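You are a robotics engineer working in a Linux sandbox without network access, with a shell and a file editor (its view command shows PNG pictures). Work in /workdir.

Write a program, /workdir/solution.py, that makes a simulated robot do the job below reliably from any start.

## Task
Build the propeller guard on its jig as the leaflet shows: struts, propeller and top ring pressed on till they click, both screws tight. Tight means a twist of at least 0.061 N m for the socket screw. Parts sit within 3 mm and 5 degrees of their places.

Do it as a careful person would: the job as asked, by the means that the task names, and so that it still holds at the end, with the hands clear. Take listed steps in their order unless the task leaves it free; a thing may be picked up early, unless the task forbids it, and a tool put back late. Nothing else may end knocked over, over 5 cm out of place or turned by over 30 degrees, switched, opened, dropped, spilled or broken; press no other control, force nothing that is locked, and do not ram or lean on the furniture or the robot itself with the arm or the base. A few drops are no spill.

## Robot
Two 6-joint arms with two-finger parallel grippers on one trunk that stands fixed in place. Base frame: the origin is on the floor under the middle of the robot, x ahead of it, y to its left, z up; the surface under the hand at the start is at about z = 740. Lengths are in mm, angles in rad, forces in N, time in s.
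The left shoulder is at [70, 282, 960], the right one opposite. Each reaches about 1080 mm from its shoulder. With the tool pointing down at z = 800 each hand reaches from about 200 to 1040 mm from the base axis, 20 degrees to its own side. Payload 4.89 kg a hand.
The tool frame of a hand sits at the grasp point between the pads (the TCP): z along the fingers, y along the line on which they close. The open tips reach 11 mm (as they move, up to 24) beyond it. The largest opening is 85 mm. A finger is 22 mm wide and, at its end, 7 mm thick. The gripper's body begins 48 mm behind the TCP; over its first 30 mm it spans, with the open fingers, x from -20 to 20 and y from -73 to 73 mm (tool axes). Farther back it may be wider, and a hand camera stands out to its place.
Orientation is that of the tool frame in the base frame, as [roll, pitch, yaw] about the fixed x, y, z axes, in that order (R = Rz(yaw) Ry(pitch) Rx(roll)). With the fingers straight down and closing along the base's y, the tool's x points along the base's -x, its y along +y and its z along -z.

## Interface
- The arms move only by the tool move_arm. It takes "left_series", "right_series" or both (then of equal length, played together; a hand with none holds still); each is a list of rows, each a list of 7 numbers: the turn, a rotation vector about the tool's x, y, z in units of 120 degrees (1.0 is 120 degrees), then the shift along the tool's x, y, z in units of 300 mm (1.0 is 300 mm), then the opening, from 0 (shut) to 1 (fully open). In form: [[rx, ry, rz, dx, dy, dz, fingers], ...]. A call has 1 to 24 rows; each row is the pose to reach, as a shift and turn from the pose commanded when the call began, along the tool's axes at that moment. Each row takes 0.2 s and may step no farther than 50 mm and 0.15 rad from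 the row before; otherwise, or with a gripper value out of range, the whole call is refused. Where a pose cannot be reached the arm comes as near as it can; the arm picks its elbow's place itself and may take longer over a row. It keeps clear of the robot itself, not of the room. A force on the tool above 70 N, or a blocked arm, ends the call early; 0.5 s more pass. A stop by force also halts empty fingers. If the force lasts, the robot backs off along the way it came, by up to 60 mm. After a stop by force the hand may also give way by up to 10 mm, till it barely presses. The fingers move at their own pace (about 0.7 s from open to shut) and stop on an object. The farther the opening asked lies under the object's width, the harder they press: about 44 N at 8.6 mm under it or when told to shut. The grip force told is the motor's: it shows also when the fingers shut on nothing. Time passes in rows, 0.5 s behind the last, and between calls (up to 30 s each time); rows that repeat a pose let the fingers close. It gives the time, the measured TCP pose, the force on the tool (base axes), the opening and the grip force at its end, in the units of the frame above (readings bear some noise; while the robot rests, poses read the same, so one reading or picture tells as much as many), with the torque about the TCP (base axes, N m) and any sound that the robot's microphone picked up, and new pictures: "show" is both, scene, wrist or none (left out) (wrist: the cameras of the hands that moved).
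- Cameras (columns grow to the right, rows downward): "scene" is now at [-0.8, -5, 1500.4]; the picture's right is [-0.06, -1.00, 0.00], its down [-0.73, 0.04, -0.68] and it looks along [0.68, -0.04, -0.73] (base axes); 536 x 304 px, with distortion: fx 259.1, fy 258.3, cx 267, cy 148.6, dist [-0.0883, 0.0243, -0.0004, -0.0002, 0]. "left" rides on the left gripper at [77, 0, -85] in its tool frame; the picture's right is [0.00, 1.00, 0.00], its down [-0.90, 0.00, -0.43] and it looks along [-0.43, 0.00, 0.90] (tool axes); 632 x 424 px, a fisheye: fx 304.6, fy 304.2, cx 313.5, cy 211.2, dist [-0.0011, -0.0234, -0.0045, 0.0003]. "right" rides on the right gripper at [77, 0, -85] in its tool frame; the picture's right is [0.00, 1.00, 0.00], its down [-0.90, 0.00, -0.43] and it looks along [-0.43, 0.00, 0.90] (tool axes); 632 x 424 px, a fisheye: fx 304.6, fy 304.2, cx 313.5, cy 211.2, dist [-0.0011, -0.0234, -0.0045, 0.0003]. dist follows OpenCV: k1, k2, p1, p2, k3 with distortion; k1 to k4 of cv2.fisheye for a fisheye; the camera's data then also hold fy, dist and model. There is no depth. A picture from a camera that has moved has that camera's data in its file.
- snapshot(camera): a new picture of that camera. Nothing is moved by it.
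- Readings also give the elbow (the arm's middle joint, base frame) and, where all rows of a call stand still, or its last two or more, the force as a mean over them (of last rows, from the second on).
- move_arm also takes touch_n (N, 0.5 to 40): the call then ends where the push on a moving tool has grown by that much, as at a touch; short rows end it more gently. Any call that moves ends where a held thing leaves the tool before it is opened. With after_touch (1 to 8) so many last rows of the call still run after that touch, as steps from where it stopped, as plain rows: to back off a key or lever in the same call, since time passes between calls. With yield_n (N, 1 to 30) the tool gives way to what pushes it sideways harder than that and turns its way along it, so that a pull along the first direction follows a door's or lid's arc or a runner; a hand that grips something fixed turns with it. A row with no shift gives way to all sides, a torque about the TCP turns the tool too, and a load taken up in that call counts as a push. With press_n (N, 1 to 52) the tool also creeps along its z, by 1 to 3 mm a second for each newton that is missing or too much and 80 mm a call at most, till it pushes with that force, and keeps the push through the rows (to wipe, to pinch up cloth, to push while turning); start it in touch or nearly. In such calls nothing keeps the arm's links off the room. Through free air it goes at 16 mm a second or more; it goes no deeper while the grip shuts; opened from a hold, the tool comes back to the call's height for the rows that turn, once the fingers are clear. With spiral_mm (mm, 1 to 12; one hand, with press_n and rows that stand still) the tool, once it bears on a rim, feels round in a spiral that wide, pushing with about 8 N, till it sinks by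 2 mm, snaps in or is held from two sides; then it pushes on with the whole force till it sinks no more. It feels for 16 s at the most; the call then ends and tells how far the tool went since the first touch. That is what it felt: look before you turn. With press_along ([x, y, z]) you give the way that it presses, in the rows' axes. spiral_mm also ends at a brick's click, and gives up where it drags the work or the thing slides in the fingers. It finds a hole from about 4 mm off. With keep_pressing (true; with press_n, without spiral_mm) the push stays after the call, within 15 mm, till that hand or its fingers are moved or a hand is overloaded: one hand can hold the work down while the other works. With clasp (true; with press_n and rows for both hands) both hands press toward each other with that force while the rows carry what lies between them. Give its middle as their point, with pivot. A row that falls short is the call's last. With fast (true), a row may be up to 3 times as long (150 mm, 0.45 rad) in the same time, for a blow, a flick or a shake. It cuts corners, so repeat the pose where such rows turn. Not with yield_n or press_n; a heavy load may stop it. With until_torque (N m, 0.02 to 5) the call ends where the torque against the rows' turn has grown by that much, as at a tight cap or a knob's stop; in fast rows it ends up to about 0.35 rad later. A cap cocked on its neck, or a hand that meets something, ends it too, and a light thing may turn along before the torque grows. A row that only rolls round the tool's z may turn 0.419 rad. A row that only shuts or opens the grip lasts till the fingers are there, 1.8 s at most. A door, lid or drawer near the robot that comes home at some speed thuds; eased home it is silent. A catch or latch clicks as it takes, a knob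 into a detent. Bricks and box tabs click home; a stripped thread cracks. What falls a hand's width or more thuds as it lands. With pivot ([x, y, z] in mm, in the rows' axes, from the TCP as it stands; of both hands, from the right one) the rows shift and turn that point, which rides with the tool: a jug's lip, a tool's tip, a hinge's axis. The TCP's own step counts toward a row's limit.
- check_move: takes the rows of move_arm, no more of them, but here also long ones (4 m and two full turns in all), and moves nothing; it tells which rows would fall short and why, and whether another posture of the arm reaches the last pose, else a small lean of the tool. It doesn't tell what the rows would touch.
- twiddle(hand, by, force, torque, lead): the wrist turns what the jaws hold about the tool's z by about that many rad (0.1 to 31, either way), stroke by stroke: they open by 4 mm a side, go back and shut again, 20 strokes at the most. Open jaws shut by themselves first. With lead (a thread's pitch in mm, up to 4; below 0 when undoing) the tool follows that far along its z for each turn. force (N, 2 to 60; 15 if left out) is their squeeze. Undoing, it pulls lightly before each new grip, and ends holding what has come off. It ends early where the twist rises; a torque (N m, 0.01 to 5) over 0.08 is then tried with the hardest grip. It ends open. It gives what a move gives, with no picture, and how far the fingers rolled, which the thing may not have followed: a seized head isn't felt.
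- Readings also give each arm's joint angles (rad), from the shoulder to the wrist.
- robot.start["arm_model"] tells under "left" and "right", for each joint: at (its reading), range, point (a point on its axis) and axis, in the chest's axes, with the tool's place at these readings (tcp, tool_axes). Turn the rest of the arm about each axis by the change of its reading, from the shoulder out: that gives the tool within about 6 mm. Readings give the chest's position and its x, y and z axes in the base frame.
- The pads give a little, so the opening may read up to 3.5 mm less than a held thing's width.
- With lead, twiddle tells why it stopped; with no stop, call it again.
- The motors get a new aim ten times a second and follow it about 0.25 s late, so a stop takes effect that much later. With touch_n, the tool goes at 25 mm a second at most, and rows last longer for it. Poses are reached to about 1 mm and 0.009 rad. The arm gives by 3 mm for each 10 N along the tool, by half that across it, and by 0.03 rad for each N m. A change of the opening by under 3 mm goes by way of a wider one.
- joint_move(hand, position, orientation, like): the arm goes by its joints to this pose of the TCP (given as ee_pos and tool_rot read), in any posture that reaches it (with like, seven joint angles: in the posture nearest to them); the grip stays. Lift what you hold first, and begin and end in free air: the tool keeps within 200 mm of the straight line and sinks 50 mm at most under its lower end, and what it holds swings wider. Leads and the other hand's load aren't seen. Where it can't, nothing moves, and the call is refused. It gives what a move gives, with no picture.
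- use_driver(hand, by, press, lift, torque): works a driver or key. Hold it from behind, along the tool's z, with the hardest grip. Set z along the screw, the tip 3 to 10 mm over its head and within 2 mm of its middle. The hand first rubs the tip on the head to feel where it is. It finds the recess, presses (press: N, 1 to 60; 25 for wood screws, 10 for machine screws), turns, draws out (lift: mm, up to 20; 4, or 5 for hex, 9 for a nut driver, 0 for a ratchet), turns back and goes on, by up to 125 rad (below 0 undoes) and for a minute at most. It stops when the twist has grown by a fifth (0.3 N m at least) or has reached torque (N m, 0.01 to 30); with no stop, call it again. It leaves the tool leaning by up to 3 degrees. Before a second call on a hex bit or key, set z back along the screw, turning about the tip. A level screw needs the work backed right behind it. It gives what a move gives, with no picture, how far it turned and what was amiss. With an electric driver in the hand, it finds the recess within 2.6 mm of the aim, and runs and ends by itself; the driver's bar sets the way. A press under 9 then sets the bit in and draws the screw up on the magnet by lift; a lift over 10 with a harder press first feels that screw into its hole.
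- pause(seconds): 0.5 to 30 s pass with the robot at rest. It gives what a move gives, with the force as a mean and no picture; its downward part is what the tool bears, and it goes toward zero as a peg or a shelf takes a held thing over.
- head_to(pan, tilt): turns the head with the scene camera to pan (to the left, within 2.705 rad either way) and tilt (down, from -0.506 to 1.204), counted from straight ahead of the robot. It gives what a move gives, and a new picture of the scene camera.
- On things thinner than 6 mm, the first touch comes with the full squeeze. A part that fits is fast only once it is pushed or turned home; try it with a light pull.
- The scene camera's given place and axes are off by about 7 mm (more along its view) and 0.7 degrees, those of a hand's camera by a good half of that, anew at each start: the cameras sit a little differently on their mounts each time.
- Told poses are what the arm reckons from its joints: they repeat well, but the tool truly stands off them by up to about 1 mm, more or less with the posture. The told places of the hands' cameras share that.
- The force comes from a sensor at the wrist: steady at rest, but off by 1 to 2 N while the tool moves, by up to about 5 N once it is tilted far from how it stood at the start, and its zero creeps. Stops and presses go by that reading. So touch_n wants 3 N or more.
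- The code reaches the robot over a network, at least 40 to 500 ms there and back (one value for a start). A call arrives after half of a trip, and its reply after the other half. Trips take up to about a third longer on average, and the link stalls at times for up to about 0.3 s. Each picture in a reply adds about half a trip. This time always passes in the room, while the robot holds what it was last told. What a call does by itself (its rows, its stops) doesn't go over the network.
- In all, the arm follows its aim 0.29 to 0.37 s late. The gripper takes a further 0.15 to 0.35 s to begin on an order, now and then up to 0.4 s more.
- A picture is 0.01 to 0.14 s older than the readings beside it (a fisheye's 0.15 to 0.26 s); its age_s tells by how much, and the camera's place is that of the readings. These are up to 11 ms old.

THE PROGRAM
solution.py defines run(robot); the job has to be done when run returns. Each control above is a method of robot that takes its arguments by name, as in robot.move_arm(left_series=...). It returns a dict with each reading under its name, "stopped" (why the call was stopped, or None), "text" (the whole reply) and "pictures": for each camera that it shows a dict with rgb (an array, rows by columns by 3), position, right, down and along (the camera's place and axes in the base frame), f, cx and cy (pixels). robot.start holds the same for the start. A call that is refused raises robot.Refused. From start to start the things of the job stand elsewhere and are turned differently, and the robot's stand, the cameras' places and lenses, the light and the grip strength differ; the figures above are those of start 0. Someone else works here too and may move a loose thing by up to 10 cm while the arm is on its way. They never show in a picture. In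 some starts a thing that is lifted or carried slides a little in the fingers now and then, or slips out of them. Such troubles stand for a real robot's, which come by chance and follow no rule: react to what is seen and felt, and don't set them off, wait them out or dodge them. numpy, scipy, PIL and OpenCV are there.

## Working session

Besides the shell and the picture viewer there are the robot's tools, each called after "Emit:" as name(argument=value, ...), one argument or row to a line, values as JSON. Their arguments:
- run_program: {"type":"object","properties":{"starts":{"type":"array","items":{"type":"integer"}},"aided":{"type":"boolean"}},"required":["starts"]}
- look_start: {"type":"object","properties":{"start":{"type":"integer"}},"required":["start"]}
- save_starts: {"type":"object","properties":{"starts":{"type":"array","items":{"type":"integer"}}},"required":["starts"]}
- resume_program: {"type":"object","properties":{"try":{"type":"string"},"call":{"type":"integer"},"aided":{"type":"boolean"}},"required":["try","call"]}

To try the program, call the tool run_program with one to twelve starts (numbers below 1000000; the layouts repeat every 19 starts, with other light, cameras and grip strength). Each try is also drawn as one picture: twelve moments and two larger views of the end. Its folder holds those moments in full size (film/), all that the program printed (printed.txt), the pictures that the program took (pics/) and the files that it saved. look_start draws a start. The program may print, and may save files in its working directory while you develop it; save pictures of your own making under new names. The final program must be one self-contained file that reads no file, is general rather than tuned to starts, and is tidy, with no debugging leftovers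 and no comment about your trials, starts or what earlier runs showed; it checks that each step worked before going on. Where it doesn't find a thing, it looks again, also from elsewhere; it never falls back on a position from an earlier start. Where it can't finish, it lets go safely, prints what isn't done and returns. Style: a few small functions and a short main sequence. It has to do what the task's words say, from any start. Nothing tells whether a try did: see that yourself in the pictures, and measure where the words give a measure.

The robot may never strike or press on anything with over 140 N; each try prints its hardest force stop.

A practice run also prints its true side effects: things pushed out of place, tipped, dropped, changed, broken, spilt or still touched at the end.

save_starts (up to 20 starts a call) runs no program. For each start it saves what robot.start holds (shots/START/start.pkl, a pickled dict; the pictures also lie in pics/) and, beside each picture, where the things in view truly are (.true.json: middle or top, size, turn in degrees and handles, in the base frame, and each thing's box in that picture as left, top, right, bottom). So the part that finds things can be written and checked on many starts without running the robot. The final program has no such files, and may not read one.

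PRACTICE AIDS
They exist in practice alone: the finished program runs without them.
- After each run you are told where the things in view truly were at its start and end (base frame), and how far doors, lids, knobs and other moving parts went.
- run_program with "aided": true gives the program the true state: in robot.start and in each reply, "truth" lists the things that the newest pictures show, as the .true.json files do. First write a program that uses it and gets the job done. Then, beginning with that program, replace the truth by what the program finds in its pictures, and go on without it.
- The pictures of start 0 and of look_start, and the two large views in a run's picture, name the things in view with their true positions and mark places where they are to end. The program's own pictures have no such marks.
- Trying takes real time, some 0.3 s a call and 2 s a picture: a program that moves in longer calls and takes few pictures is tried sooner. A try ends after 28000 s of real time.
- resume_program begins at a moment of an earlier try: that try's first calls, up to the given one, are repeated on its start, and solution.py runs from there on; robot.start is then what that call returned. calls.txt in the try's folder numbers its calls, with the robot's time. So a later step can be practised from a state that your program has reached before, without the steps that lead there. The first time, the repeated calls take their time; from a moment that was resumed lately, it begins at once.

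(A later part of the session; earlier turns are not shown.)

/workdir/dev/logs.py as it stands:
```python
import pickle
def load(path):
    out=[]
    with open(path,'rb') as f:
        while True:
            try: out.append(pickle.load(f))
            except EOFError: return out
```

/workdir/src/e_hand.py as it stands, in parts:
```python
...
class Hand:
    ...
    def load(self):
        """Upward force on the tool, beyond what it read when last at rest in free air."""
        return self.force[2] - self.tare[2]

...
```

```bash
cd /workdir; cat src/f_bench.py src/g_plan.py
```

```text
# ---------------------------------------------------------------- the bench and what lies on it

@dataclass(eq=False)
class Item:
    part: Part
    pose: np.ndarray
    lost: bool = False
    tries: int = 0

    def middle(self):
        return apply(self.pose, self.part.middle)

    def pieces(self):
        return self.part.at(self.pose)

    def rests(self, ways, slack=0.1):
        """Whether it stands or lies on the table in one of these ways."""
        return any(abs(tilt_of(self.pose) - tilt_of(way)) + abs((self.pose - way)[2, 3] - TABLE) / 50 < slack for way in ways)


def find_jig(robot):
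    """Rough pose of the lower ring, from the head camera."""
    for pan in (0.0, 0.3, -0.3):
        view = View(robot.head_to(pan=pan, tilt=0.82)["pictures"]["scene"])
        score, poses = next(Area([view], (400, -450), (1000, 450), 4).search(LOWER_RING))
        if score > 0.4:
            return poses[0]
    raise Trouble("the jig is nowhere to be seen")


def calibrate(hand, rough):
    """Looks at the lower ring from all sides, to find both the ring and the true mount of the hand's camera."""
    hand.travel(hand.upright((*rough[:2, 3], HIGH), -2.7))
    views = [hand.look(hand.within_reach(hand.upright((*rough[:2, 3], TABLE + height), twist) @ shift(y=aside)))
             for twist, height, aside in ((-2.6, 190, 0), (-1.3, 200, 45), (0, 160, -45), (1.3, 170, 45), (2.6, 200, -45))]
    ring = next(Area(views, rough[:2, 3] - 200, rough[:2, 3] + 200, 4).search(LOWER_RING))[1][0]

    def poses(x):
        return ring @ shift(*x[:2]) @ spin(x[2]), [view.tool @ hand.mount @ frame(x[3:6], x[6:]) for view in views]

    x, shares = fit_edges(LOWER_RING, views, poses, np.repeat((10, 0.1, 8, 0.01), (2, 1, 3, 3)), (14, 10, 7, 5, 3, 2))
    note("calibrate", hand.name, poses(x)[0][:3, 3], x[2] * 1000, np.array(shares))  #dbg
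    if np.median(shares) < 0.7:
        raise Trouble("the lower ring does not show clearly")
    ring, cameras = poses(x)
    for view, camera in zip(views, cameras):
        view.pose = camera
    hand.mount = hand.mount @ frame(x[3:6], x[6:])
    return ring, views


def variants(part, pose):
    """The poses that a hint may stand for, each with the doubt in its lean and a bonus for being likely."""
    if Item(part, pose).rests(part.rests, 1e-6):
        return [(pose, part.wobble, 0)]
    poses = [pose, pose @ frame(2 * part.middle, (np.pi, 0, 0))][:1 + (part in (STRUT, SCREW))]
    levels = [level for level in (0, 8) if abs(part.span(pose)[0] - level) < 12]
    return [(pose, 0.15, 0) for pose in poses] + [(part.laid(pose, level), 0.01, 0.1) for pose in poses for level in levels]


def identify(area, part, count, hints):
    """The likeliest of the hinted places of such parts in the area, each with how sure it is."""
    found = []
    for score, pose in ((score, pose) for score, poses in hints if score > 0.25 for pose in poses):
        middle, fits = apply(pose, [part.middle]), []
        views = sorted((view for view in area.views if view.index(view.project(middle))[2][0]),
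                       key=lambda view: norm(view.pose[:3, 3] - middle))[:4]
        for (start, wobble, bonus), reaches in product(variants(part, pose) if views else (),
                                                       [FINE, WIDE][:1 + (score > 0.6)]):
            pose, share = refine(part, start, views, (3, 3, 30 * wobble, wobble, wobble, 0.1), reaches)
            fits += [(share + bonus, share, pose)] * bool(part.span(pose)[0] > -1.2 - 0.01 * part.radius)
        if fits:
            _, share, pose = max(fits, key=lambda fit: fit[0])
            pose = rolled_level(pose) if part.turns > 20 and tilt_of(pose) > 0.5 else pose
            found.append((score ** 2 * share, Item(part, cradle_outward(pose, area.views) if part is MIDDLE_RING else pose)))
            log_fit("identify", found[-1][1], views, score, share)  #dbg
    found.sort(key=lambda pair: -pair[0])
    return [(sureness, item) for k, (sureness, item) in enumerate(found)
            if all(norm(item.middle() - better.middle()) > 20 for _, better in found[:k])][:count]


def disc(radius):
    return cv2.getStructuringElement(cv2.MORPH_ELLIPSE, (2 * round(radius / CELL) + 1,) * 2)


class Bench:
    """Knows the jig, the parts on it (`built`), the parts about it (`loose`) and how high all else stands."""

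    def __init__(self, robot):
        self.robot, self.hands = robot, [Hand(robot, "left"), Hand(robot, "right")]
        self.loose, self.built = [], []

    def use(self, hand):
        for other in self.hands:
            if other is not hand:
                other.park()

    def handiest(self, item):
        """The hand that is best placed to look at the item."""
        hand = min(self.hands, key=lambda hand: norm(hand.shoulder - item.middle()) + 150 * hand.parked)
        self.use(hand)
        return hand

    def in_guard(self, item):
        return norm((item.middle() - self.jig[:3, 3])[:2]) < 145

    def last_is_loose(self):
        """Whether the part that was built in last can simply be lifted off again."""
        return 7 < len(self.built) < 12

    def get_bearings(self):
        self.use(None)
        self.jig, views = find_jig(self.robot), []
        for hand in self.hands:
            self.use(hand)
            self.jig, seen = calibrate(hand, self.jig)
            views += seen + self.sweep(hand, 0)
        self.loose, self.built = [], [Item(LOWER_RING, self.jig)]
        area = self.area(views)
        self.map_heights(area)
        self.take_stock(area)
        key = next((item for item in self.loose if item.part is KEY), None)
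        if key is None:
            raise Trouble("the key is nowhere to be seen")
        self.holder = shift(*key.pose[:2, 3], TABLE + 5) @ spin(turn_of(key.pose)[2])

    def sweep(self, hand, aside):
        """Pictures of the hand's own half of the table."""
        self.use(hand)
        spots = np.array([(30, 130), (-150, 110), (-260, 220), (-260, 370), (-130, 460), (30, 430), (0, 280), (150, 220)]) + aside
        poses = [hand.within_reach(shift(*self.jig[:2, 3] + spot * (1, hand.side), HIGH) @ DOWN) for spot in spots]
        hand.travel(poses[0])
        return [hand.look(pose) for pose in poses]

    def area(self, views):
        return Area(views, self.jig[:2, 3] - (290, 620), self.jig[:2, 3] + (340, 620), CELL)

    def known(self, without):
        """The colour and the shape of the jig's wood and of each item."""
        items = [item for item in self.loose + self.built if item is not without and not item.lost]
        wood_screws = [apply(self.jig, rod(3, -1, 1, x, y)) for x, y, _ in apply(spin(-np.pi / 4), circle(60, 0, 3))]
        return [(WARM, [apply(self.jig, rod(117, -8, 0))]), (METAL, wood_screws),
                *((item.part.marks[0][0], item.pieces()) for item in items)]

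    def search_table(self, part, aside):
        """Looks over the whole table for the parts of this kind that are not built in yet."""
        self.loose = [item for item in self.loose if item.part is not part]
        area = self.area([view.without(self.known(None)) for hand in self.hands for view in self.sweep(hand, aside)])
        missing = KIT[part] - sum(item.part is part for item in self.built)
        hints = [*area.search(part, 2 * missing + 3, part.rests),
                 *area.search(part, 2 * missing + 3, part.fallen, self.within(area, self.skyline(None)) > 2)]
        self.loose += [item for sureness, item in identify(area, part, missing + 1, hints) if sureness > 0.05]
        self.loose.append(Item(part, self.jig, lost=True))

    def map_heights(self, area):
        """Heights of all that stands on the table. Wide things, like the leaflet, are taken to lean back."""
        self.grid, self.heights = area.grid, np.full(area.grid.shape[:2], 300, np.float32)
        self.carve(area.views)
        self.table = np.zeros(self.heights.shape, np.uint8)
        cv2.fillConvexPoly(self.table, cv2.convexHull(cv2.findNonZero(np.uint8(self.heights == 0))), 1)
        self.table = cv2.erode(self.table, disc(30))
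        self.heights *= self.table
        solid, ahead = self.heights > 0, self.grid[..., 0]
        depth = ahead - np.maximum.accumulate(np.where(solid, 0, ahead), 0)
        wide = cv2.dilate(cv2.erode(np.uint8(solid), disc(20)), disc(40)) > 0
        self.heights[wide] = np.minimum(self.heights, 5 + 2 * depth)[wide]
        self.heights[norm(self.grid - self.jig[:2, 3], axis=2) < 120] = self.jig[2, 3] - TABLE

    def take_stock(self, area):
        """Finds the loose parts and takes them out of the map of heights."""
        for part, count in KIT.items():
            crowded = cv2.dilate(self.relief(self.loose), disc(8)) > 0
            self.loose += [item for sureness, item in identify(area, part, count + 2, area.search(part, 2 * count + 3))
                           if sureness > 0.08 and not (count > 1 and crowded[tuple(self.cells(item.middle()[None])[0])])][:count]
        for item in self.loose:
            self.clear_under(item)

    def clear_under(self, item):
        low, high = item.part.span(item.pose)
        under = cv2.dilate(self.relief([item]), disc(3 + 0.12 * high)) > 0
        under &= norm(self.grid - self.jig[:2, 3], axis=2) > 120
        self.heights[under] = np.minimum(self.heights[under], low if low > 3 else 0)

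    def carve(self, views):
        """Lowers each cell's height to the level at which some view sees the bare table through it."""
        spots, heights = self.grid.reshape(-1, 2), self.heights.reshape(-1)
        for view, level in product(views, np.r_[0:30:2, 30:120:10, 120:300:30]):
            cells = np.flatnonzero(heights > level)
            row, column, seen = view.index(view.project(np.c_[spots[cells], np.full(len(cells), TABLE + level)]))
            heights[cells[seen & (view.colours[row, column, GREEN] > 0.9)]] = level

    def cells(self, points):
        return np.clip(np.rint((points[:, :2] - self.grid[0, 0]) / CELL), 0, np.array(self.heights.shape) - 1).astype(np.int32)

    def relief(self, items):
        """Heights of these items over the table, cell by cell."""
        heights = np.zeros_like(self.heights)
        for piece in sorted((piece for item in items for piece in item.pieces()), key=lambda piece: piece[:, 2].max()):
            cv2.fillConvexPoly(heights, cv2.convexHull(self.cells(piece)[:, ::-1].copy()), piece[:, 2].max() - TABLE)
        return heights

    def skyline(self, without):
        return np.maximum(self.heights, self.relief([item for item in self.loose + self.built if item is not without and not item.lost]))

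    def inspect(self, hand, item):
        """Takes a close look at the item. If it does not show, or if it fell, looks from more sides and round about."""
        self.use(hand)
        part, spot, views, hand.opening = item.part, item.middle()[:2], [], 85.0
        plain = not item.lost and item.rests(part.rests + part.fallen, 0.3 if part is PROPELLER else 0.1)
        height = LOW + 0.4 * part.radius * (not plain)
        for twists, reach in (((-0.9, 0.9), 20), ((2.4, -2.4), 130)):
            poses = [hand.upright((*spot, height + reach / 5), twist) for twist in twists]
            hand.travel(poses[0], height)
            views += [hand.look(pose) for pose in poses]
            found = (plain or reach > 20) and self.spot(item, views, reach)
            if found:
                item.pose, item.lost = found.pose, False
                self.carve(views)
                if item.rests(part.rests):
                    self.clear_under(item)
                return True
        self.loose.remove(item)
        note("inspect failed", item.part.name, item.middle())  #dbg
        return False

    def spot(self, item, views, reach):
        """What these views show of the item within this reach of where it is believed to be."""
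        log_bench(self, item, views, reach)  #dbg
        part, spot, known = item.part, item.middle()[:2], self.known(item)
        others = [other for other in self.loose + self.built if other is not item and other.part is part and not other.lost]
        area = Area([view.without(known) for view in views], spot - reach - part.radius, spot + reach + part.radius, CELL)
        hints = list(area.search(part, 3, part.fallen if reach == 20 and item.rests(part.fallen) else part.rests))
        least = 0.22 if reach == 20 else 0.45 if part is SCREW else 0.3
        if reach > 20:
            fixtures = cv2.dilate(self.heights * (norm(self.grid - self.jig[:2, 3], axis=2) > 120), disc(2))
            hints += area.rummage(part, 4, self.within(area, fixtures), self.within(area, self.skyline(item)))
        for sureness, found in identify(area, part, 3, hints):
            note("   spot", part.name, found.middle(), np.degrees(tilt_of(found.pose)), sureness, len(views))  #dbg
            corners = apply(inv(self.jig) @ found.pose, part.corners)
            sunk = ((norm(corners[:, :2], axis=1) < 110) & (corners[:, 2] < -4)).any()
            if (sureness > least and not sunk and norm(found.middle()[:2] - spot) < 1.2 * reach
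                    and all(norm(other.middle() - found.middle()) > 12 for other in others)):
                return found

    def within(self, area, heights):
        return heights[tuple(self.cells(area.grid.reshape(-1, 2)).T)].reshape(area.grid.shape[:2])

    def correction(self, view, clutter=()):
        """The move that takes the jig from where it is believed to be to where this view shows it."""
        anchor = self.built[0 if len(self.built) < 8 else 7]
        others = [piece for item in self.built if item is not anchor for piece in item.pieces()] + list(clutter)
        pose, share = refine(anchor.part, anchor.pose, [view], (0.5, 0.5, 0.1, 0.001, 0.001, 0.005), others=others)
        log_fit("anchor", Item(anchor.part, pose), [view], share, (pose - anchor.pose)[:3, 3], turn_of(pose @ inv(anchor.pose)) * 1000)  #dbg
        return pose @ inv(anchor.pose) if share > 0.4 else np.eye(4)

    def sits(self, hand, item):
        """Whether the item is seen to be where it was put."""
        part, hand.opening = item.part, 85.0
        twists = sorted((-0.9, 0.9), key=lambda twist: abs(twist - hand.posture(hand.aim)[2]))
        poses = [hand.upright((*item.middle()[:2], LOW), twist) for twist in twists]
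        hand.travel(poses[0])
        views = [hand.look(pose) for pose in poses]
        if part is SCREW:
            pose, share = refine(SCREW_HEAD, item.pose, views, (1, 1, 0.3, 0.01, 0.01, 0.01))
        else:
            fits = [refine(part, item.pose, views, (2, 2, 2, 0.03, 0.03, 0.05), reaches) for reaches in (FINE, WIDE)]
            pose, share = fits[int(fits[1][1] > fits[0][1] + 0.1)]
        log_fit("shows", Item(part, pose), views, share, (pose - item.pose)[:3, 3], turn_of(inv(item.pose) @ pose) * 1000)  #dbg
        return share > 0.3 and norm((pose - item.pose)[:3, 3]) < (6 if part is KEY else 2.8)

    def check(self, hold):
        """Makes sure that the item which was just let go sits on its target."""
        if not self.sits(hold.hand, Item(hold.part, hold.target)):
            self.loose.append(Item(hold.part, hold.target, lost=True))
            raise Trouble(f"the {hold.part.name} does not sit right")


# ---------------------------------------------------------------- choosing a grasp

@cache
def hand_points(grasp):
    """Points that fill the gripper, its camera and the wrist, in the tool frame."""
    boxes = hand_boxes(grasp.width, grasp.opening) + [box(60, 98, -22, 22, -122, -78), box(-55, -20, -25, 25, -127, -80),
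                                                      box(20, 60, -22, 22, -122, -90), box(-30, 30, -37, 37, -160, -90),
                                                      box(-40, 40, -40, 40, -290, -160)]
    lattices = [[np.linspace(a, b, int((b - a) / pitch) + 2) for a, b in zip(corners.min(0), corners.max(0))]
                for corners in boxes for pitch in [4 if corners[:, 2].max() > -10 else 9]]
    return np.concatenate([np.stack(np.meshgrid(*axes), 3).reshape(-1, 3) for axes in lattices])


@dataclass
class Plan:
    """The item, counted as turned by `turn` about its axis, is taken with the tool at `pick` and brought to `target`."""
    cost: float
    hand: Hand
    grasp: Grasp
    turn: float
    pick: np.ndarray
    target: np.ndarray = None


class Planner:
    """Weighs the ways to move an item by the room that they leave and by the strain on the arm."""

    def __init__(self, bench, item, coming=()):
        self.bench, self.item, self.skyline = bench, item, np.maximum(bench.skyline(item), bench.relief(coming))
        self.margins = [(cost, TABLE + 1 + cv2.dilate(self.skyline + (self.skyline > 0) * np.float32(margin / 3), disc(margin)))
                        for cost, margin in ((0, 10), (1, 6), (2.5, 4), (5, 2))]

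    def cost(self, hand, grasp, tool):
        lean = tilt_of(tool @ DOWN)
        if lean > 0.95 or not (hand.reaches(tool) and hand.reaches(raised(tool, LOW))):
            return np.inf
        points, (_, stretch, twist) = apply(tool, hand_points(grasp)), hand.posture(raised(tool, LOW))
        cells = tuple(self.bench.cells(points).T)
        room = next((cost for cost, heights in self.margins if (points[:, 2] > heights[cells]).all()), np.inf)
        return room + 3 * lean + max(stretch - 770, 0) / 15 + 0.05 * twist ** 2

    def ways(self, hand, grasp, pose):
        """The possible ways to hold the part at this pose, as (cost, turn about its axis, twist of the wrist)."""
        turns = np.arange(self.item.part.turns) * 2 * np.pi / self.item.part.turns
        tools = [pose @ spin(turn) @ grasp.tool for turn in turns]
        costs = [self.cost(hand, grasp, tool) for tool in tools]
        return [(cost, turn, hand.posture(tool)[2]) for cost, turn, tool in zip(costs, turns, tools) if cost < np.inf]

    def direct(self, target, pose=None):
        """The best plan that brings the item straight to the target, from its own pose or this one, if there is any."""
        plans, pose = [], self.item.pose if pose is None else pose
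        for hand, grasp in product(self.bench.hands, self.item.part.grasps):
            picks = self.ways(hand, grasp, pose) if grasp.exact else []
            places = self.ways(hand, grasp, shift(z=self.item.part.drop - 1) @ target) if picks else []
            if places:
                cost, start, end = min((a + b + 0.15 * abs(first - last), start, end)
                                       for (a, start, first), (b, end, last) in product(picks, places))
                plans.append(Plan(cost + grasp.cost + hand.parked, hand, grasp, start, pose @ spin(start) @ grasp.tool,
                                  target @ spin(end)))
        return min(plans, key=lambda plan: plan.cost, default=None)

    def resting_place(self, hold, target):
        """A level pose for the held item on a free spot of the table, turned so that it can go on to the target."""
        bench, hand, part, jig = self.bench, hold.hand, self.item.part, self.bench.jig[:2, 3]
        rests = [rest @ spin(2 * np.pi * k / part.turns) for rest in part.rests[:1] + part.fallen for k in range(part.turns)
                 if part.span(shift(z=TABLE) @ rest)[0] < 2]
        level = min(rests, key=lambda rest: tilt_of(rest @ hold.grasp.tool @ DOWN) + 0.2 * tilt_of(rest))
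        level = level @ hold.grasp.tool @ hold.inside
        level = shift(*-apply(level, part.middle)[:2], -part.span(level)[0]) @ level
        free = (self.skyline == 0) & (bench.table > 0) & (norm(bench.grid - jig, axis=2) > 160)
        room = cv2.distanceTransform(np.uint8(free), cv2.DIST_L2, 5)[::10, ::10].ravel() * CELL
        spots = bench.grid[::10, ::10].reshape(-1, 2)
        costs = norm(spots - jig - (-60, 200 * hand.side), axis=1) + 10 * np.maximum(max(part.radius + 20, 55) - room, 0)
        places = (shift(*spot) @ spin(yaw) @ level for spot in spots[np.argsort(costs)[:150]] for yaw in np.arange(8) * np.pi / 4)
        choices = []
        for place in places:
            cost = self.cost(hand, hold.grasp, shift(z=3) @ place @ inv(hold.inside))
            if cost < np.inf:
                onward = target is not None and self.direct(target, place) or self.aside(place)
                choices.append((cost + 0.1 * len(choices) + (onward.cost + 9 * (onward.target is None) if onward else 99), place))
            if len(choices) == 16:
                break
        if not choices:
            raise Trouble(f"there is no free place for the {part.name}")
        return min(choices, key=lambda choice: choice[0])[1]

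    def aside(self, pose=None):
        """The best plan that merely moves the item to a free place, where it can be taken anew."""
        part, pose = self.item.part, self.item.pose if pose is None else pose
        if part is PROPELLER:  # its round hub can be taken from straight above even where it lies aslant
            pivot = shift(*apply(pose, part.middle))
            pose = pivot @ frame(turn=np.cross(pose[:3, 2], (0, 0, 1))) @ inv(pivot) @ pose
        plans = [Plan(cost + grasp.cost + hand.parked, hand, grasp, turn, pose @ spin(turn) @ grasp.tool)
                 for hand, grasp in product(self.bench.hands, part.grasps) for cost, turn, _ in self.ways(hand, grasp, pose)]
        return min(plans, key=lambda plan: plan.cost, default=None)

    def rake(self):
        """The best plan that draws the lying item away from what hems it in, with the edge of the shut fingertips."""
        crowding, plans = gaussian_filter(np.minimum(self.skyline, 60), 12) + 0.01, []
        floor = max(self.item.part.span(self.item.pose)[0], 0)
        for piece, yaw, hand in product(self.item.pieces(), np.arange(12) * np.pi / 6, self.bench.hands):
            heading = shift(*piece.mean(0)[:2], max(piece[:, 2].max(), TABLE + floor + 14)) @ spin(yaw)
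            track = tuple(self.bench.cells(apply(heading, spokes(range(0, 40, 4), (0,), 0))).T)
            start, end = (heading @ shift(x) @ RAKE.tool for x in (-7, 28))
            cost = self.cost(hand, RAKE, start) + self.cost(hand, RAKE, end) + 30 * crowding[track][-1] / crowding[track][0]
            if cost < np.inf and self.skyline[track][3:].max() < floor + 4:
                plans.append(Plan(cost, hand, RAKE, 0, start, end))
        return min(plans, key=lambda plan: plan.cost, default=None)
```

```bash
cd /workdir; cat src/h_work.py src/y_debug.py src/z_main.py
```

```text
# ---------------------------------------------------------------- taking and placing

class Hold:
    """An item that a hand takes and carries. `inside` is its pose in the tool frame."""

    def __init__(self, bench, item, plan):
        self.bench, self.item, self.part, self.hand, self.grasp = bench, item, item.part, plan.hand, plan.grasp
        item.pose = item.pose @ spin(plan.turn)
        self.inside = self.as_taken = inv(plan.pick) @ item.pose
        self.target = plan.target
        note("plan", item.part.name, plan.hand.name, plan.cost, plan.grasp.point, plan.grasp.lean, np.degrees(tilt_of(plan.pick @ DOWN)), "aside" if plan.target is None else np.degrees(tilt_of(plan.target @ plan.grasp.tool @ DOWN)))  #dbg

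    def take(self):
        hand, item = self.hand, self.item
        tool = item.pose @ inv(self.inside)
        over = apply(item.pose, self.part.corners)[:, 2].max() - apply(tool, hand_points(self.grasp))[:, 2].min() + 12
        self.bench.use(hand)
        hand.opening = self.grasp.opening
        hand.travel(tool, TABLE + self.part.span(item.pose)[1] + 40)
        hand.descend(shift(z=over) @ tool)
        view = hand.look(shift(z=over) @ tool)
        pose, share = refine(self.part, item.pose, [view], (1, 1, 0.3, 0.004, 0.004, 0.02))
        log_fit("take", Item(self.part, pose), [view], share, (pose - item.pose)[:3, 3])  #dbg
        if share < 0.3:
            raise Trouble(f"the {self.part.name} is not where it was")
        item.pose = self.origin = pose
        hand.descend(pose @ inv(self.inside))
        hand.settle(hand.aim)
        hand.fingers(0)
        note("grip", self.part.name, hand.width, hand.force, (inv(hand.aim) @ hand.pose)[:3, 3])  #dbg
        if not hand.grips(self.grasp):
            self.grasp.cost += 1
            raise Trouble(f"the fingers missed the {self.part.name}")
        self.bench.loose.remove(item)
        hand.hold, hand.sounds = self, ""
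        hand.go(shift(z=20) @ hand.aim, step=8)
        return self

    def carry(self, target):
        """Brings the part over the target, clear of all that stands there."""
        tool, corners = target @ inv(self.inside), self.part.corners
        hang = max(pose[2, 3] - apply(pose @ self.inside, corners)[:, 2].min() for pose in (tool, self.hand.aim))
        below = self.bench.skyline(None)[cv2.dilate(self.bench.relief([Item(self.part, target)]), disc(6)) > 0].max()
        self.hover = max(TABLE + below + 12 - apply(target, corners)[:, 2].min(), 15)
        self.hand.travel(shift(z=self.hover) @ tool, CLEAR + hang)
        self.hand.go(shift(z=self.hover) @ tool, step=5, touch_n=4)

    def measure(self, *views, swing=0.002):
        """Finds how the part sits between the fingers; it may have slid down or swung round."""
        part, tool = self.part, views[0].tool
        if not self.hand.grips(self.grasp):
            raise Trouble(f"the {part.name} has slipped out")
        if part is SCREW:  # it mirrors its surroundings and shows no outline between the fingers
            return
        start, pivot = tool @ self.as_taken, tool @ shift(*apply(self.as_taken, self.grasp.point))
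        longest = min(fingertip(self.grasp.width) - apply(self.as_taken, part.corners)[:, 2].min(), 34)
        firm = (0.2, 0.4, 0.6, max(swing / 3, 0.002), swing, part.loose_turn)
        fits = [refine(part, shift(z=-slide) @ start, views, firm, pivot=pivot) for slide in np.arange(0, longest, 2.5)]
        pose, share = max(fits, key=lambda fit: fit[1] + 0.1 * (fit is fits[0]))
        swung, better = refine(part, pose, views, (1, 0.5, 3, 0.02, 0.1, 0.1), WIDE, pivot)
        if better > share + 0.3 and part not in (STRUT, KEY):
            pose, share = swung, better
        change = inv(pivot) @ pose @ inv(start) @ pivot  #dbg
        log_fit("held", Item(part, pose), views, share, fits[0][1], better, change[:3, 3], turn_of(change) * 1000)  #dbg
        if share > 0.3:
            self.inside = inv(tool) @ pose

    def gauge(self):
        """Measures how the part leans between the fingers, against the plain table where it was taken."""
        hand, place = self.hand, (*self.origin[:2, 3], HIGH)
        hand.travel(hand.upright(place, 0.8), HIGH)
        first, second = (hand.look(hand.upright(place, twist)) for twist in (0.8, -0.8))
        second.pose = first.pose
        self.measure(first, second, swing=0.03)
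        self.as_taken = self.inside

    def aim(self, target):
        """Looks at the part and at what it goes onto. Gives the tool pose that puts the part on the target."""
        view = self.hand.look(shift(z=self.hover) @ target @ inv(self.inside))
        self.measure(view)
        return self.bench.correction(view, self.part.at(view.tool @ self.inside)) @ target @ inv(self.inside)

    def slid(self):
        return (self.inside @ self.grasp.tool)[2, 3]

    def gap(self, target):
        return (self.hand.pose @ self.inside - target)[2, 3]

    def clicked(self):
        return "snap" in self.hand.sounds

    def seat(self):
        """Feels the part down into its place, and presses it on if it has to click."""
        hand, part = self.hand, self.part
        self.carry(self.target)
        for miss in MISSES[:5]:
            tool = shift(*miss) @ self.aim(self.target)
            if not self.clicked():
                hand.settle(shift(z=hand.aim[2, 3] - tool[2, 3]) @ tool)
                touched = hand.go(shift(z=-3 - self.slid()) @ tool, step=3, hold=2, touch_n=4)
                note("touch", part.name, touched, self.gap(self.target), hand.force, hand.sounds)  #dbg
            if not self.clicked() if part.clicks else part is SCREW and self.gap(self.target) > part.drop:
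                hand.press(16 if part.clicks else 5, spiral_mm=2.5)
                note("pressed", self.gap(self.target), hand.force, hand.sounds, hand.reply["stopped"])  #dbg
            if not part.clicks and self.gap(self.target) > part.drop:
                self.measure(hand.look())
            if self.clicked() if part.clicks else self.gap(self.target) <= part.drop:
                return self.release()
            hand.go(shift(z=self.hover) @ tool, step=5)
        raise Trouble(f"the {part.name} does not go in")

    def put_down(self, target):
        self.carry(target)
        self.hand.go(shift(z=-25) @ target @ inv(self.inside), step=2, touch_n=3)
        self.release()
        self.bench.loose.append(self.item)

    def release(self):
        hand = self.hand
        self.item.pose, hand.hold = hand.pose @ self.inside, None
        hand.unload()
        hand.fingers(self.grasp.opening)
        hand.go(shift(z=20) @ hand.aim, step=8)
        hand.travel(hand.aim)


def recover(bench):
    """After a mishap: puts down what a hand still holds, notes where a lost part fell, and lifts the hands."""
    for hand in bench.hands:
        hold = hand.hold
        try:
            if hold and hand.grips(hold.grasp):
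                usual = Item(hold.part, hold.origin).rests(hold.part.rests)
                hold.put_down(hold.origin if usual else Planner(bench, hold.item).resting_place(hold, hold.target))
        except Trouble as trouble:
            print("While putting down:", trouble)
        if hand.hold:
            bench.loose.append(Item(hold.part, hand.pose @ hold.inside, lost=True))
        if not hand.parked:
            hand.hold = None
            hand.fingers(min(hand.width + 12, 85))
            hand.travel(hand.aim)


def sightings(bench, part, target):
    """The loose parts of this kind, one by one and freshly looked at; when none is left, it searches the table."""
    for aside in (0, 30, None):
        items = [item for item in bench.loose if item.part is part]
        for item in sorted(items, key=lambda item: (item.tries, not item.lost, item.rests(part.rests), item.middle()[1])):
            item.tries += 1
            planner = Planner(bench, item)
            plan = not item.lost and (planner.direct(target) or planner.aside())
            if bench.inspect(plan.hand if plan else bench.handiest(item), item):
                yield item
        if aside is not None:
            bench.search_table(part, aside)


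def rake(bench, item):
    """Draws a lying item out of a tight spot, if a fingertip can get behind it, and looks where it has got to."""
    plan = tilt_of(item.pose) > 1 and Planner(bench, item).rake()
    note("rake", item.part.name, plan and (plan.cost, plan.pick[:3, 3], (plan.target - plan.pick)[:3, 3]))  #dbg
    if not plan:
        return False
    hand, way = plan.hand, (plan.target - plan.pick)[:3, 3]
    bench.use(hand)
    hand.opening = 0.0
    hand.travel(plan.pick)
    hand.descend(shift(z=8) @ plan.pick)
    hand.settle(hand.aim)
    hand.go(shift(z=-18) @ plan.pick, step=2, touch_n=3)
    hand.press(4, way)
    note("raked", (hand.pose - plan.target)[:3, 3], hand.force - hand.tare)  #dbg
    hand.travel(hand.aim)
    item.pose, item.lost = shift(*way / 2) @ item.pose, True
    return bench.inspect(hand, item)


def move_aside(bench, item, target=None):
    """Lays the item on a free spot, or draws it toward one, and looks at it there. False if there is no room for that."""
    plan = Planner(bench, item).aside()
    if not plan:
        return rake(bench, item)
    hold = Hold(bench, item, plan)
    place = Planner(bench, item).resting_place(hold, target)
    hold.take().put_down(place)
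    return bench.inspect(plan.hand, item)


def open_guard(bench):
    """Takes off the parts that merely lie in their places, to get at a screw beneath them."""
    bench.loose = [item for item in bench.loose if item.part is not SCREW]
    while bench.last_is_loose():
        item = bench.built.pop()
        bench.loose.append(item)
        move_aside(bench, item, item.pose)
    bench.loose.append(Item(SCREW, bench.jig, lost=True))


def fetch(bench, part, target):
    """Takes a part in such a way that it can go to the target; if need be, by way of a free place."""
    for item in sightings(bench, part, target):
        for _ in range(TRIES):
            plan = Planner(bench, item).direct(target)
            if plan:
                return Hold(bench, item, plan).take()
            if not move_aside(bench, item, target):
                break
    if part is SCREW and bench.last_is_loose():
        open_guard(bench)
        raise Trouble("a screw may have fallen into the guard")
    raise Hopeless(f"no {part.name} can be found and taken")


def clear_guard(bench):
    """After a fall: finds the part, gets it out of the guard, and sees whether the parts there still sit."""
    for item in [item for item in bench.loose if item.lost]:
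        found = bench.inspect(bench.handiest(item), item) and len(bench.built) > 6
        for _ in range(TRIES):
            found = found and bench.in_guard(item) and move_aside(bench, item)
    while bench.last_is_loose() and not bench.sits(bench.handiest(bench.built[-1]), bench.built[-1]):
        bench.loose.append(bench.built.pop())
        bench.loose[-1].lost = True


def persist(bench, step, *arguments):
    """Does a step, and does it anew after a mishap."""
    for _ in range(TRIES):
        try:
            if any(item.lost for item in bench.loose):
                clear_guard(bench)
            return step(bench, *arguments)
        except (Trouble, bench.robot.Refused) as trouble:
            print("Trying again:", trouble)
            note("TROUBLE", trouble)  #dbg
            recover(bench)
    raise Hopeless("too many mishaps")


def fit(bench, count):
    """Fits the parts in their order till so many are in, and checks each by its click or by sight."""
    while len(bench.built) <= count:
        part, place = STEPS[len(bench.built) - 1]
        hold = fetch(bench, part, bench.jig @ place)
        try:
            hold.seat()
        except Trouble:
            if not hold.clicked():
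                raise
            hold.release()
        if not hold.clicked():
            bench.check(hold)
        bench.built.append(Item(part, hold.target))
        if sum(item.part is part for item in bench.built) == KIT[part]:
            bench.loose = [item for item in bench.loose if item.part is not part]


def make_room(bench):
    """Moves the parts aside that could hardly be taken any more once those before them are built in."""
    for item in [item for item in bench.loose if item.part is not KEY and norm(item.middle() - bench.jig[:3, 3]) < 260]:
        earlier = list(takewhile(lambda step: step[0] is not item.part, STEPS))
        now = Planner(bench, item).aside()
        later = Planner(bench, item, [Item(part, bench.jig @ place) for part, place in earlier]).aside()
        if now and (not later or later.cost > now.cost + 3) and bench.inspect(now.hand, item):
            move_aside(bench, item, bench.jig @ STEPS[len(earlier)][1])


# ---------------------------------------------------------------- the key and the top ring

def hold_key(bench):
    hold = next((hand.hold for hand in bench.hands if hand.hold), None)
    if hold is None:
        hold = fetch(bench, KEY, bench.holder)
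        hold.gauge()
    return hold


def return_key(bench):
    hold = hold_key(bench)
    hold.seat()
    bench.check(hold)
    bench.loose.append(Item(KEY, hold.target))


def draw_out(hand, idle):
    """Takes the twist off the key and lifts it out of the screw's head, with a wiggle so that it does not stick."""
    start = hand.aim @ spin(-0.1)
    for miss in MISSES[1:6] / 2:
        wiggle = [shift(*miss[:2], 1.5 * k) @ start @ spin(0.05 * (-1) ** k) for k in range(8)]
        hand.play([start] + wiggle + [shift(z=12) @ start] * 3)
        note("   out", hand.force - hand.tare, hand.torque - idle)  #dbg
        if hand.load() > -1.8:
            return
        hand.go(start, step=3)
        start = start @ spin(np.clip(idle - hand.torque, -0.08, 0.08))
    hand.hold = None
    raise Hopeless("the key sticks in the screw")


def turn_key(hold, key, start, end, **options):
    """Turns the key about its shaft under a light push. The angles count from the pose `key`."""
    key = shift(z=(hold.hand.aim @ hold.inside - key)[2, 3]) @ key
    angles = np.r_[np.linspace(start, end, int((end - start) / 0.14) + 2)[1:], end, end]
    return hold.hand.play([key @ spin(-angle) @ inv(hold.inside) for angle in angles], press_n=4, **options)


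def stroke(hold, head):
    """Sets the key on the head and turns it by five sixths. Gives whether it sank in and the lasting twist it met."""
    hand = hold.hand
    key = head @ spin(hand.posture(head @ inv(hold.inside))[2] + STROKE / 2)
    if norm((hand.aim @ hold.inside - head)[:2, 3]) > 10:
        hold.carry(key)
    hold.hover = 10
    key = hold.aim(key) @ hold.inside
    hand.settle(shift(z=hold.hover) @ key @ inv(hold.inside))
    idle, angle, twist = hand.torque, 0.0, 0.0
    on_head = hand.go(shift(z=-9) @ key @ inv(hold.inside), step=2, hold=2, touch_n=3)
    touch = -hold.gap(head)
    while on_head and twist < TIGHT and angle < STROKE and turn_key(hold, key, angle, STROKE, until_torque=0.1):
        angle = hand.posture(hand.aim)[2] + STROKE / 2 + 0.12
        turn_key(hold, key, angle - 0.12, angle)
        twist = hand.torque - idle
        note("   confirm", angle, twist, hold.gap(head))  #dbg
    hand.aim[2, 3] = hand.pose[2, 3] - GIVE * hand.load()
    depth = -hold.gap(head)
    note("  stroke touch", touch, "end", depth, "twist", hand.torque - idle, "F", hand.force - hand.tare, "q6", hand.posture(hand.pose)[2], "slid", hold.slid(), hand.sounds)  #dbg
    draw_out(hand, idle)
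    return touch < 6.5 and depth > min(touch + 1.5, 5), twist


def tighten(bench, place):
    """Turns one screw till it is tight. Where the key does not sink into the head, it tries beside that spot."""
    head, offsets, misses = bench.jig @ place @ shift(z=21), np.r_[MISSES[1:6], MISSES[1:]], 0
    for _ in range(26):
        hold = hold_key(bench)
        if hold.grasp.lean or hold.slid() > 9:
            return_key(bench)
            continue
        sank, twist = stroke(hold, shift(*offsets[misses % len(offsets)]) @ head)
        if twist > TIGHT:
            return
        misses += not sank
        if not sank and misses % 5 == 0:
            hold.gauge()
    raise Trouble("a screw does not get tight")


def press_top_ring(bench):
    """Presses the caps down with shut fingers, crosswise, till the ring clicks."""
    hand = min(bench.hands, key=lambda hand: hand.parked)
    for force, hole in product((20, 28), HOLES[[0, 3, 1, 4, 2, 5]]):
        if "snap" in hand.sounds:
            return
        hand.opening = 0.0
        tool = hand.poking(apply(bench.built[-1].pose, (*hole, 13)))
        hand.travel(tool)
        hand.settle(shift(z=12) @ tool)
        hand.go(shift(z=-4) @ tool, step=3, touch_n=4)
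        first = (hand.pose - tool)[2, 3]  #dbg
        hand.press(force)
        note("cap", hole, first, (hand.pose - tool)[2, 3], hand.force, hand.sounds)  #dbg
        hand.travel(hand.aim)
    raise Trouble("the top ring does not click")


import pickle, time  #dbg
np.set_printoptions(precision=2, suppress=True, linewidth=200)  #dbg
LOG, TAG = [], [""]  #dbg
def note(*a):  #dbg
    with open("notes.txt", "a") as f: print("[%d]" % len(LOG), *[np.round(x, 2) if isinstance(x, (float, np.floating)) else x for x in a], file=f)  #dbg
def log_view(hand):  #dbg
    d = dict(hand.reply["pictures"][hand.name], pose=hand.pose, mount=hand.mount, side=hand.name, width=hand.width, tag=TAG[0], truth=hand.reply.get("truth"), time=hand.reply["time"], joints=hand.reply[hand.name + "_joint angles"])  #dbg
    LOG.append(1)  #dbg
    with open("log.pkl", "ab") as f: pickle.dump(d, f)  #dbg
def log_fit(what, item, views, *a):  #dbg
    if what != "identify": note(what, item.part.name, item.middle().round(1), *a)  #dbg
    with open("fits.pkl", "ab") as f: pickle.dump((what, item.part.name, item.pose, [getattr(v, "number", None) for v in views], a), f)  #dbg
def log_bench(b, item, views, reach):  #dbg
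    pack = lambda i: (i.part.name, i.pose, i.lost, i is item)  #dbg
    d = dict(jig=b.jig, heights=b.heights.astype(np.float16), table=b.table, grid0=b.grid[0, 0], loose=[pack(i) for i in b.loose], built=[pack(i) for i in b.built], views=[v.number for v in views], reach=reach)  #dbg
    if reach > 20 or not item.rests(item.part.rests):  #dbg
        with open("bench.pkl", "ab") as f: pickle.dump(d, f)  #dbg


# ---------------------------------------------------------------- the job

STRUT_PLACES = [shift(x, y, 3.5) for x, y in sorted(HOLES.tolist(), key=lambda hole: hole[1])]
SCREW_PLACES = [shift(29, 0, 56.5), shift(-29, 0, 56.5)]
STEPS = ([(STRUT, place) for place in STRUT_PLACES]
         + [(MIDDLE_RING, shift(z=42.5)), (TUBE, frame((0, -66, 56.5), (np.pi / 2, 0, 0))), (CLAMP, shift(z=57.5))]
         + [(SCREW, place) for place in SCREW_PLACES]
         + [(PROPELLER, frame((0, 0, 91.5), (0, 0, np.pi / 2))), (TOP_RING, shift(z=104.5))])
FITTINGS = [(f"fit the {part.name}", fit, count) for count, (part, _) in enumerate(STEPS, 1)]
TASKS = [("find the parts", Bench.get_bearings), ("make room", make_room), *FITTINGS[:-2],
         *[("tighten the screw", tighten, place) for place in SCREW_PLACES], ("put the key back", return_key),
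         *FITTINGS[-2:], ("press the top ring on", press_top_ring)]


def run(robot):
    bench, tasks = Bench(robot), list(TASKS)
    try:
        while tasks:
            persist(bench, *tasks[0][1:])
            tasks.pop(0)
    except Hopeless as reason:
        print(f"Giving up, as {reason}. Not done:", ", ".join(task[0] for task in tasks))
        recover(bench)
    bench.use(None)
```

```bash
cd /workdir; cat runs/036_start46/notes.txt | cut -c1-220 | head -80; cat dev/pics.py; cat dev/build.py; cat dev/drop.py; ls runs/036_start46
```

```text
[0] STATE 10 290
[2]    spot screw [ 694.08 -319.28  750.45] 0.03 0.87 2
[2] plan screw right 2.53 (0, 0, 18.5) 0 0.03 0.0
[3] take screw [ 694.  -319.3  750.4] 0.83 [-0.09  0.03 -0.02]
[3] grip screw 8.2 [1.  0.2 0.3] [ 0.07 -0.35 -0.11]
[3] DROP 10 screw 0.05 [ -27.44 -201.79  168.5 ]
[3] TROUBLE dropped on purpose
[7]    spot screw [ 717.51 -247.13  743.63] 84.0 0.81 4
[9] shows motor clamp [762.8   0.6 826.7] 0.89 [ 0.13  0.1  -0.53] [-5.71 -7.99  2.85]
[11]    spot screw [ 717.5  -246.91  743.65] 84.0 0.64 2
[11] plan screw right 8.84 (0, 0, 18.5) -42 42.0 aside
[12] take screw [ 718.3 -247.   743.7] 1.0 [0.76 0.03 0.  ]
[12] grip screw 0.0 [-0.1 -1.   3.1] [ 0.02 -0.11 -0.09]
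[12] TROUBLE the fingers missed the screw
[14]    spot screw [769.85 209.1  750.5 ] 0.03 0.71 2
[14] plan screw left 2.52 (0, 0, 18.5) 0 0.03 0.0
[15] take screw [769.9 209.6 750.5] 0.92 [0.08 0.47 0.02]
[15] grip screw 8.2 [-0.1 -0.4  0.3] [-0.11 -0.29  0.02]
[16] anchor middle ring [763.7   1.3 798.8] 0.88 [0.82 0.9  0.25] [ 0.24 -0.6   3.3 ]
[16] touch screw True 5.1 [0.3 0.1 0.9] 
[18] shows screw [792.6   1.1 815.4] 0.74 [ 0.73  0.71 -0.07] [-0.27 -0.12 -0.01]
[18] STATE 11 363
[20]    spot screw [ 716.81 -244.74  743.65] 84.0 0.85 2
[20] plan screw right 14.01 (0, 0, 18.5) -84 0.0 aside
[21] take screw [ 717.6 -244.7  743.7] 1.0 [ 0.84 -0.07  0.  ]
[21] TROUBLE something is in the way
[23]    spot screw [ 714.96 -241.51  743.65] 84.0 0.65 2
[23] rake screw (np.float64(16.61881953866492), array([ 712.9 , -242.91,  779.46]), array([-17.5 , -30.31,   0.  ]))
[23] raked [  0.6    0.92 -14.26] [0.6 2.  3.4]
[27]    spot screw [ 716.17 -243.2   743.65] 84.0 0.86 4
[27] plan screw right 17.07 (0, 0, 10.5) 84 0.0 aside
[28] take screw [ 715.7 -242.6  743.6] 1.0 [-0.65  0.89  0.  ]
[28] TROUBLE something is in the way
[30]    spot screw [ 715.53 -243.35  743.65] 84.0 0.7 2
[30] plan screw right 17.07 (0, 0, 10.5) 84 0.0 aside
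[31] take screw [ 715.1 -242.8  743.7] 1.0 [-0.56  0.83  0.  ]
[31] TROUBLE something is in the way
[33]    spot screw [ 715.79 -243.39  743.65] 84.0 0.75 2
[33] plan screw right 14.01 (0, 0, 18.5) -84 0.0 aside
[34] take screw [ 716.8 -242.7  743.7] 1.0 [1.09 0.48 0.  ]
[34] TROUBLE something is in the way
[36]    spot screw [ 713.78 -239.56  743.65] 84.0 0.73 2
[36] rake screw (np.float64(16.977951302660614), array([ 711.83, -241.1 ,  779.46]), array([-17.5 , -30.31,   0.  ]))
[36] raked [  0.57   1.21 -14.46] [1.3 3.1 5.2]
[40]    spot screw [ 712.54 -237.89  743.65] 84.0 0.85 4
[40] rake screw (np.float64(16.341920446442153), array([ 710.62, -239.46,  779.46]), array([-17.5 , -30.31,   0.  ]))
[40] raked [  0.18   0.97 -14.26] [0.5 1.8 3. ]
[44]    spot screw [ 716.61 -240.3   743.65] 84.0 0.7 4
[44] rake screw (np.float64(17.08194776576918), array([ 714.27, -241.15,  779.46]), array([-17.5 , -30.31,   0.  ]))
[44] raked [ -0.07   0.26 -14.26] [1.5 2.1 2.6]
[44] FAILED 12 sed(goal, LOW))
    ~~~~~~~^^^^^^^^^^^^^^^^^^^
  File "solution.py", line 699, in go
    return self.play(self.path(goal, step) + [goal] * hold, **options)
           ~~~~~~~~~^^^^^^^^^^^^^^^^^^^^^^^^^^^^^^^^^^^^^^^^^^^^^^^^^^
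  File "solution.py", line 688, in play
    self.read(self.robot.move_arm(**{self.name + "_series": rows}, **options))
              ~~~~~~~~~~~~~~~~~~~^^^^^^^^^^^^^^^^^^^^^^^^^^^^^^^^^^^^^^^^^^^^
  File "solution.py", line 1562, in g
    if CALLS[0] > CALLS[1]: raise SystemError("call cap")
                            ^^^^^^^^^^^^^^^^^^^^^^^^^^^^^
SystemError: call cap

import sys
from off import *
run=sys.argv[1]; L=load(f'/workdir/runs/{run}/log.pkl'); ks=[int(a) for a in sys.argv[2:] if a.isdigit()]
F=load(f'/workdir/runs/{run}/fits.pkl') if 'fits' in sys.argv or 'crop' in sys.argv else []
PARTS={p.name:p for p in [*KIT,LOWER_RING]}
ims=[]
for k in ks:
    d=L[k]; im=d['rgb'].copy(); v=mkview(d)
    fs=[f for f in F if k in f[3]]
    if 'crop' in sys.argv:
        ims+=[overlay(v,PARTS[f[1]].at(f[2]),420) for f in fs if f[0] not in ('anchor','identify')]; continue
    for f in fs:
        for u in v.outline(PARTS[f[1]].at(f[2]),v.cover([]))[1]: cv2.circle(im,tuple(np.round(u).astype(int)),0,(255,0,0),-1)
    cv2.putText(im,str(k),(5,20),0,0.7,(255,255,0),2); ims.append(im)
tile(ims,cols=2 if 'crop' not in sys.argv else 3)
import glob,sys
def source(final=False, skip=()):
    s=''.join(open(f).read() for f in sorted(glob.glob('/workdir/src/*.py')) if not any(k in f for k in skip))
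    if final: s=''.join(l for l in s.splitlines(True) if not l.rstrip().endswith('#dbg')).rstrip()+'\n'
    return s
if __name__=='__main__':
    s=source('final' in sys.argv)
    if 'final' not in sys.argv: s+=open('/workdir/dev/states.py').read()
    if 'drop' in sys.argv:
        s+='\nDROP_SPEC = %s\n'%sys.argv[sys.argv.index('drop')+1]+open('/workdir/dev/harness.py').read()
    open('/workdir/solution.py','w').write(s)
bench.pkl
calls.txt
film
film.png
fits.pkl
log.pkl
notes.txt
pics
printed.txt
solution.py
state_10.pkl
state_11.pklcat: dev/drop.py: No such file or directory
```

```bash
cd /workdir/dev; python pics.py 036_start46 10 11 20 27 fits; cat harness.py; grep -n "" ../runs/036_start46/calls.txt | sed -n 325,345p | cut -c1-260
```

```text
# practice harness: drops parts on purpose. DROP_SPEC: {"steps": [...], "phase": (lo, hi), "until": n}
import traceback
_carry, _persist, _rng, _done = Hold.carry, persist, np.random.default_rng(DROP_SPEC.get("seed", 1)), set()
def _drop_carry(self, target):
    k = "key" if self.part is KEY else len(self.bench.built)
    if not DROP_SPEC["steps"].get(k) or norm((target - self.bench.jig)[:2, 3]) > 110:
        return _carry(self, target)
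    hand, tool = self.hand, target @ inv(self.inside)
    phase = DROP_SPEC["steps"][k].pop(0)
    hang = max(pose[2, 3] - apply(pose @ self.inside, self.part.corners)[:, 2].min() for pose in (tool, hand.aim))
    top = max(LOW, CLEAR + hang)
    if phase < 0:
        poses = hand.path(raised(hand.aim, top), 12); n = int(len(poses) * (1 + phase))
    else:
        hand.go(raised(hand.aim, top), step=25)
        poses = hand.path(hand.within_reach(raised(tool, top)), 45); n = int(len(poses) * phase)
    poses = (poses + [poses[-1]] * 8)[:n + 3]
    if len(poses) > 20:
        hand.play(poses[:-12]); n -= len(poses) - 12; poses = poses[-12:]
    steps = [inv(hand.aim) @ pose for pose in poses]
    rows = [[*turn_of(s) * 1.5 / np.pi, *s[:3, 3] / 300, 0 if j < n else min((self.grasp.width + 8) / 85, 1)] for j, s in enumerate(steps)]
    hand.read(hand.robot.move_arm(**{hand.name + "_series": rows}))
    hand.aim, hand.opening = hand.pose, min(self.grasp.width + 8, 85)
    note("DROP", k, self.part.name, phase, hand.pose[:3, 3] - self.bench.jig[:3, 3])
    raise Trouble("dropped on purpose")
Hold.carry, TRIES = _drop_carry, 12
def run(robot):
    robot = Counting(robot)
    bench = load_state(robot, "/workdir/runs/" + DROP_SPEC["state"]) if "state" in DROP_SPEC else Bench(robot)
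    CALLS[1] = CALLS[0] + DROP_SPEC.get("cap", 200)
    for n in DROP_SPEC["tasks"]:  # 0 bearings, 1 room, built+1 fit (2..12), 13/14 tighten, 15 key back, 16 prop, 17 top, 18 press, "k" = key carried only
        try:
            if n == "k":
                def key_out(bench):
                    while True:
                        hold = hold_key(bench)
                        if not hold.grasp.lean: break
                        return_key(bench)
                    hold.carry(bench.jig @ SCREW_PLACES[0] @ shift(z=21))
                persist(bench, key_out)
            else:
                persist(bench, *TASKS[n][1:])
        except Exception as e:
            print("FAILED", n, repr(e), flush=True); note("FAILED", n, traceback.format_exc()[-600:] if not isinstance(e, Hopeless) else e)
            if isinstance(e, SystemError): return
            recover(bench)
            break
325:325 810.3 s move_arm
326:326 815.3 s move_arm
327:327 816.4 s move_arm
328:328 818.5 s move_arm
329:329 820.7 s move_arm
330:330 822.8 s move_arm
331:331 824.9 s move_arm
332:332 827.1 s move_arm
333:333 828.4 s move_arm
334:334 829.2 s move_arm
335:335 831.0 s move_arm
336:336 835.1 s move_arm
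337:337 836.0 s move_arm
338:338 839.1 s move_arm
339:339 840.0 s move_arm
340:340 842.1 s move_arm
341:341 846.6 s move_arm
342:342 850.1 s move_arm
343:343 855.2 s move_arm
344:344 857.2 s move_arm
345:345 859.0 s move_arm
```

View /tmp/m.png

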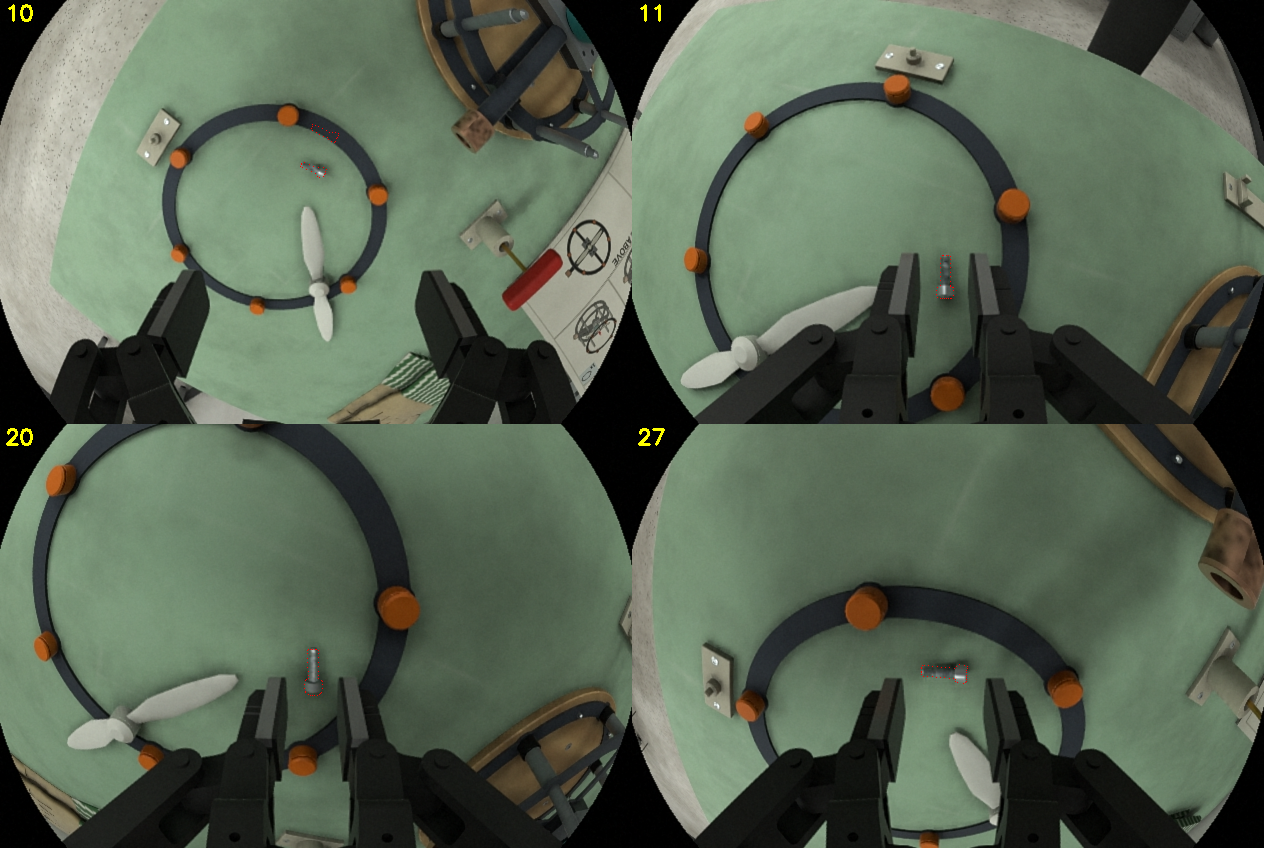

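```bash
cd /workdir/dev; cat > /tmp/x.py <<'E'
from off import *
L=load('/workdir/runs/036_start46/log.pkl')
for k,d in enumerate(L):
    t=d['truth']
    if t is None: continue
    if k==0: print(t if not isinstance(t,list) else t[:2])
    s=[(x.get('name'),x.get('middle') or x.get('top'),x.get('size'),x.get('turn')) for x in t if 'screw' in x.get('name','') and 'stand' not in x.get('name','') or 'top ring' in x.get('name','')]
    print(k,d['side'],round(d['time']),d['pose'][:3,3].round(1),[q for q in s if q[1][1]<-100])
E
python - < /tmp/x.py | cut -c1-260; ls ../runs/036_start46/film
```

```text
[{'name': 'spoked middle ring', 'centre': [763.0, 1.0, 802.0], 'size': [215.0, 220.0, 22.0], 'yaw': -90.0, 'tilt': 0, 'foot_top_z': [791.0, 813.0]}, {'name': 'carbon arm tube', 'centre': [764.0, -65.0, 805.0], 'size': [170.0, 24.0, 24.0], 'yaw': -90.0, 'tilt':
00_701s.png
01_738s.png
02_780s.png
03_823s.png
04_866s.png
05_918s.png
06_1018s.png
07_1072s.png
08_1130s.png
09_1193s.png
10_1257s.png
11_1266s.pngTraceback (most recent call last):
  File "<stdin>", line 8, in <module>
TypeError: 'NoneType' object is not subscriptable
```

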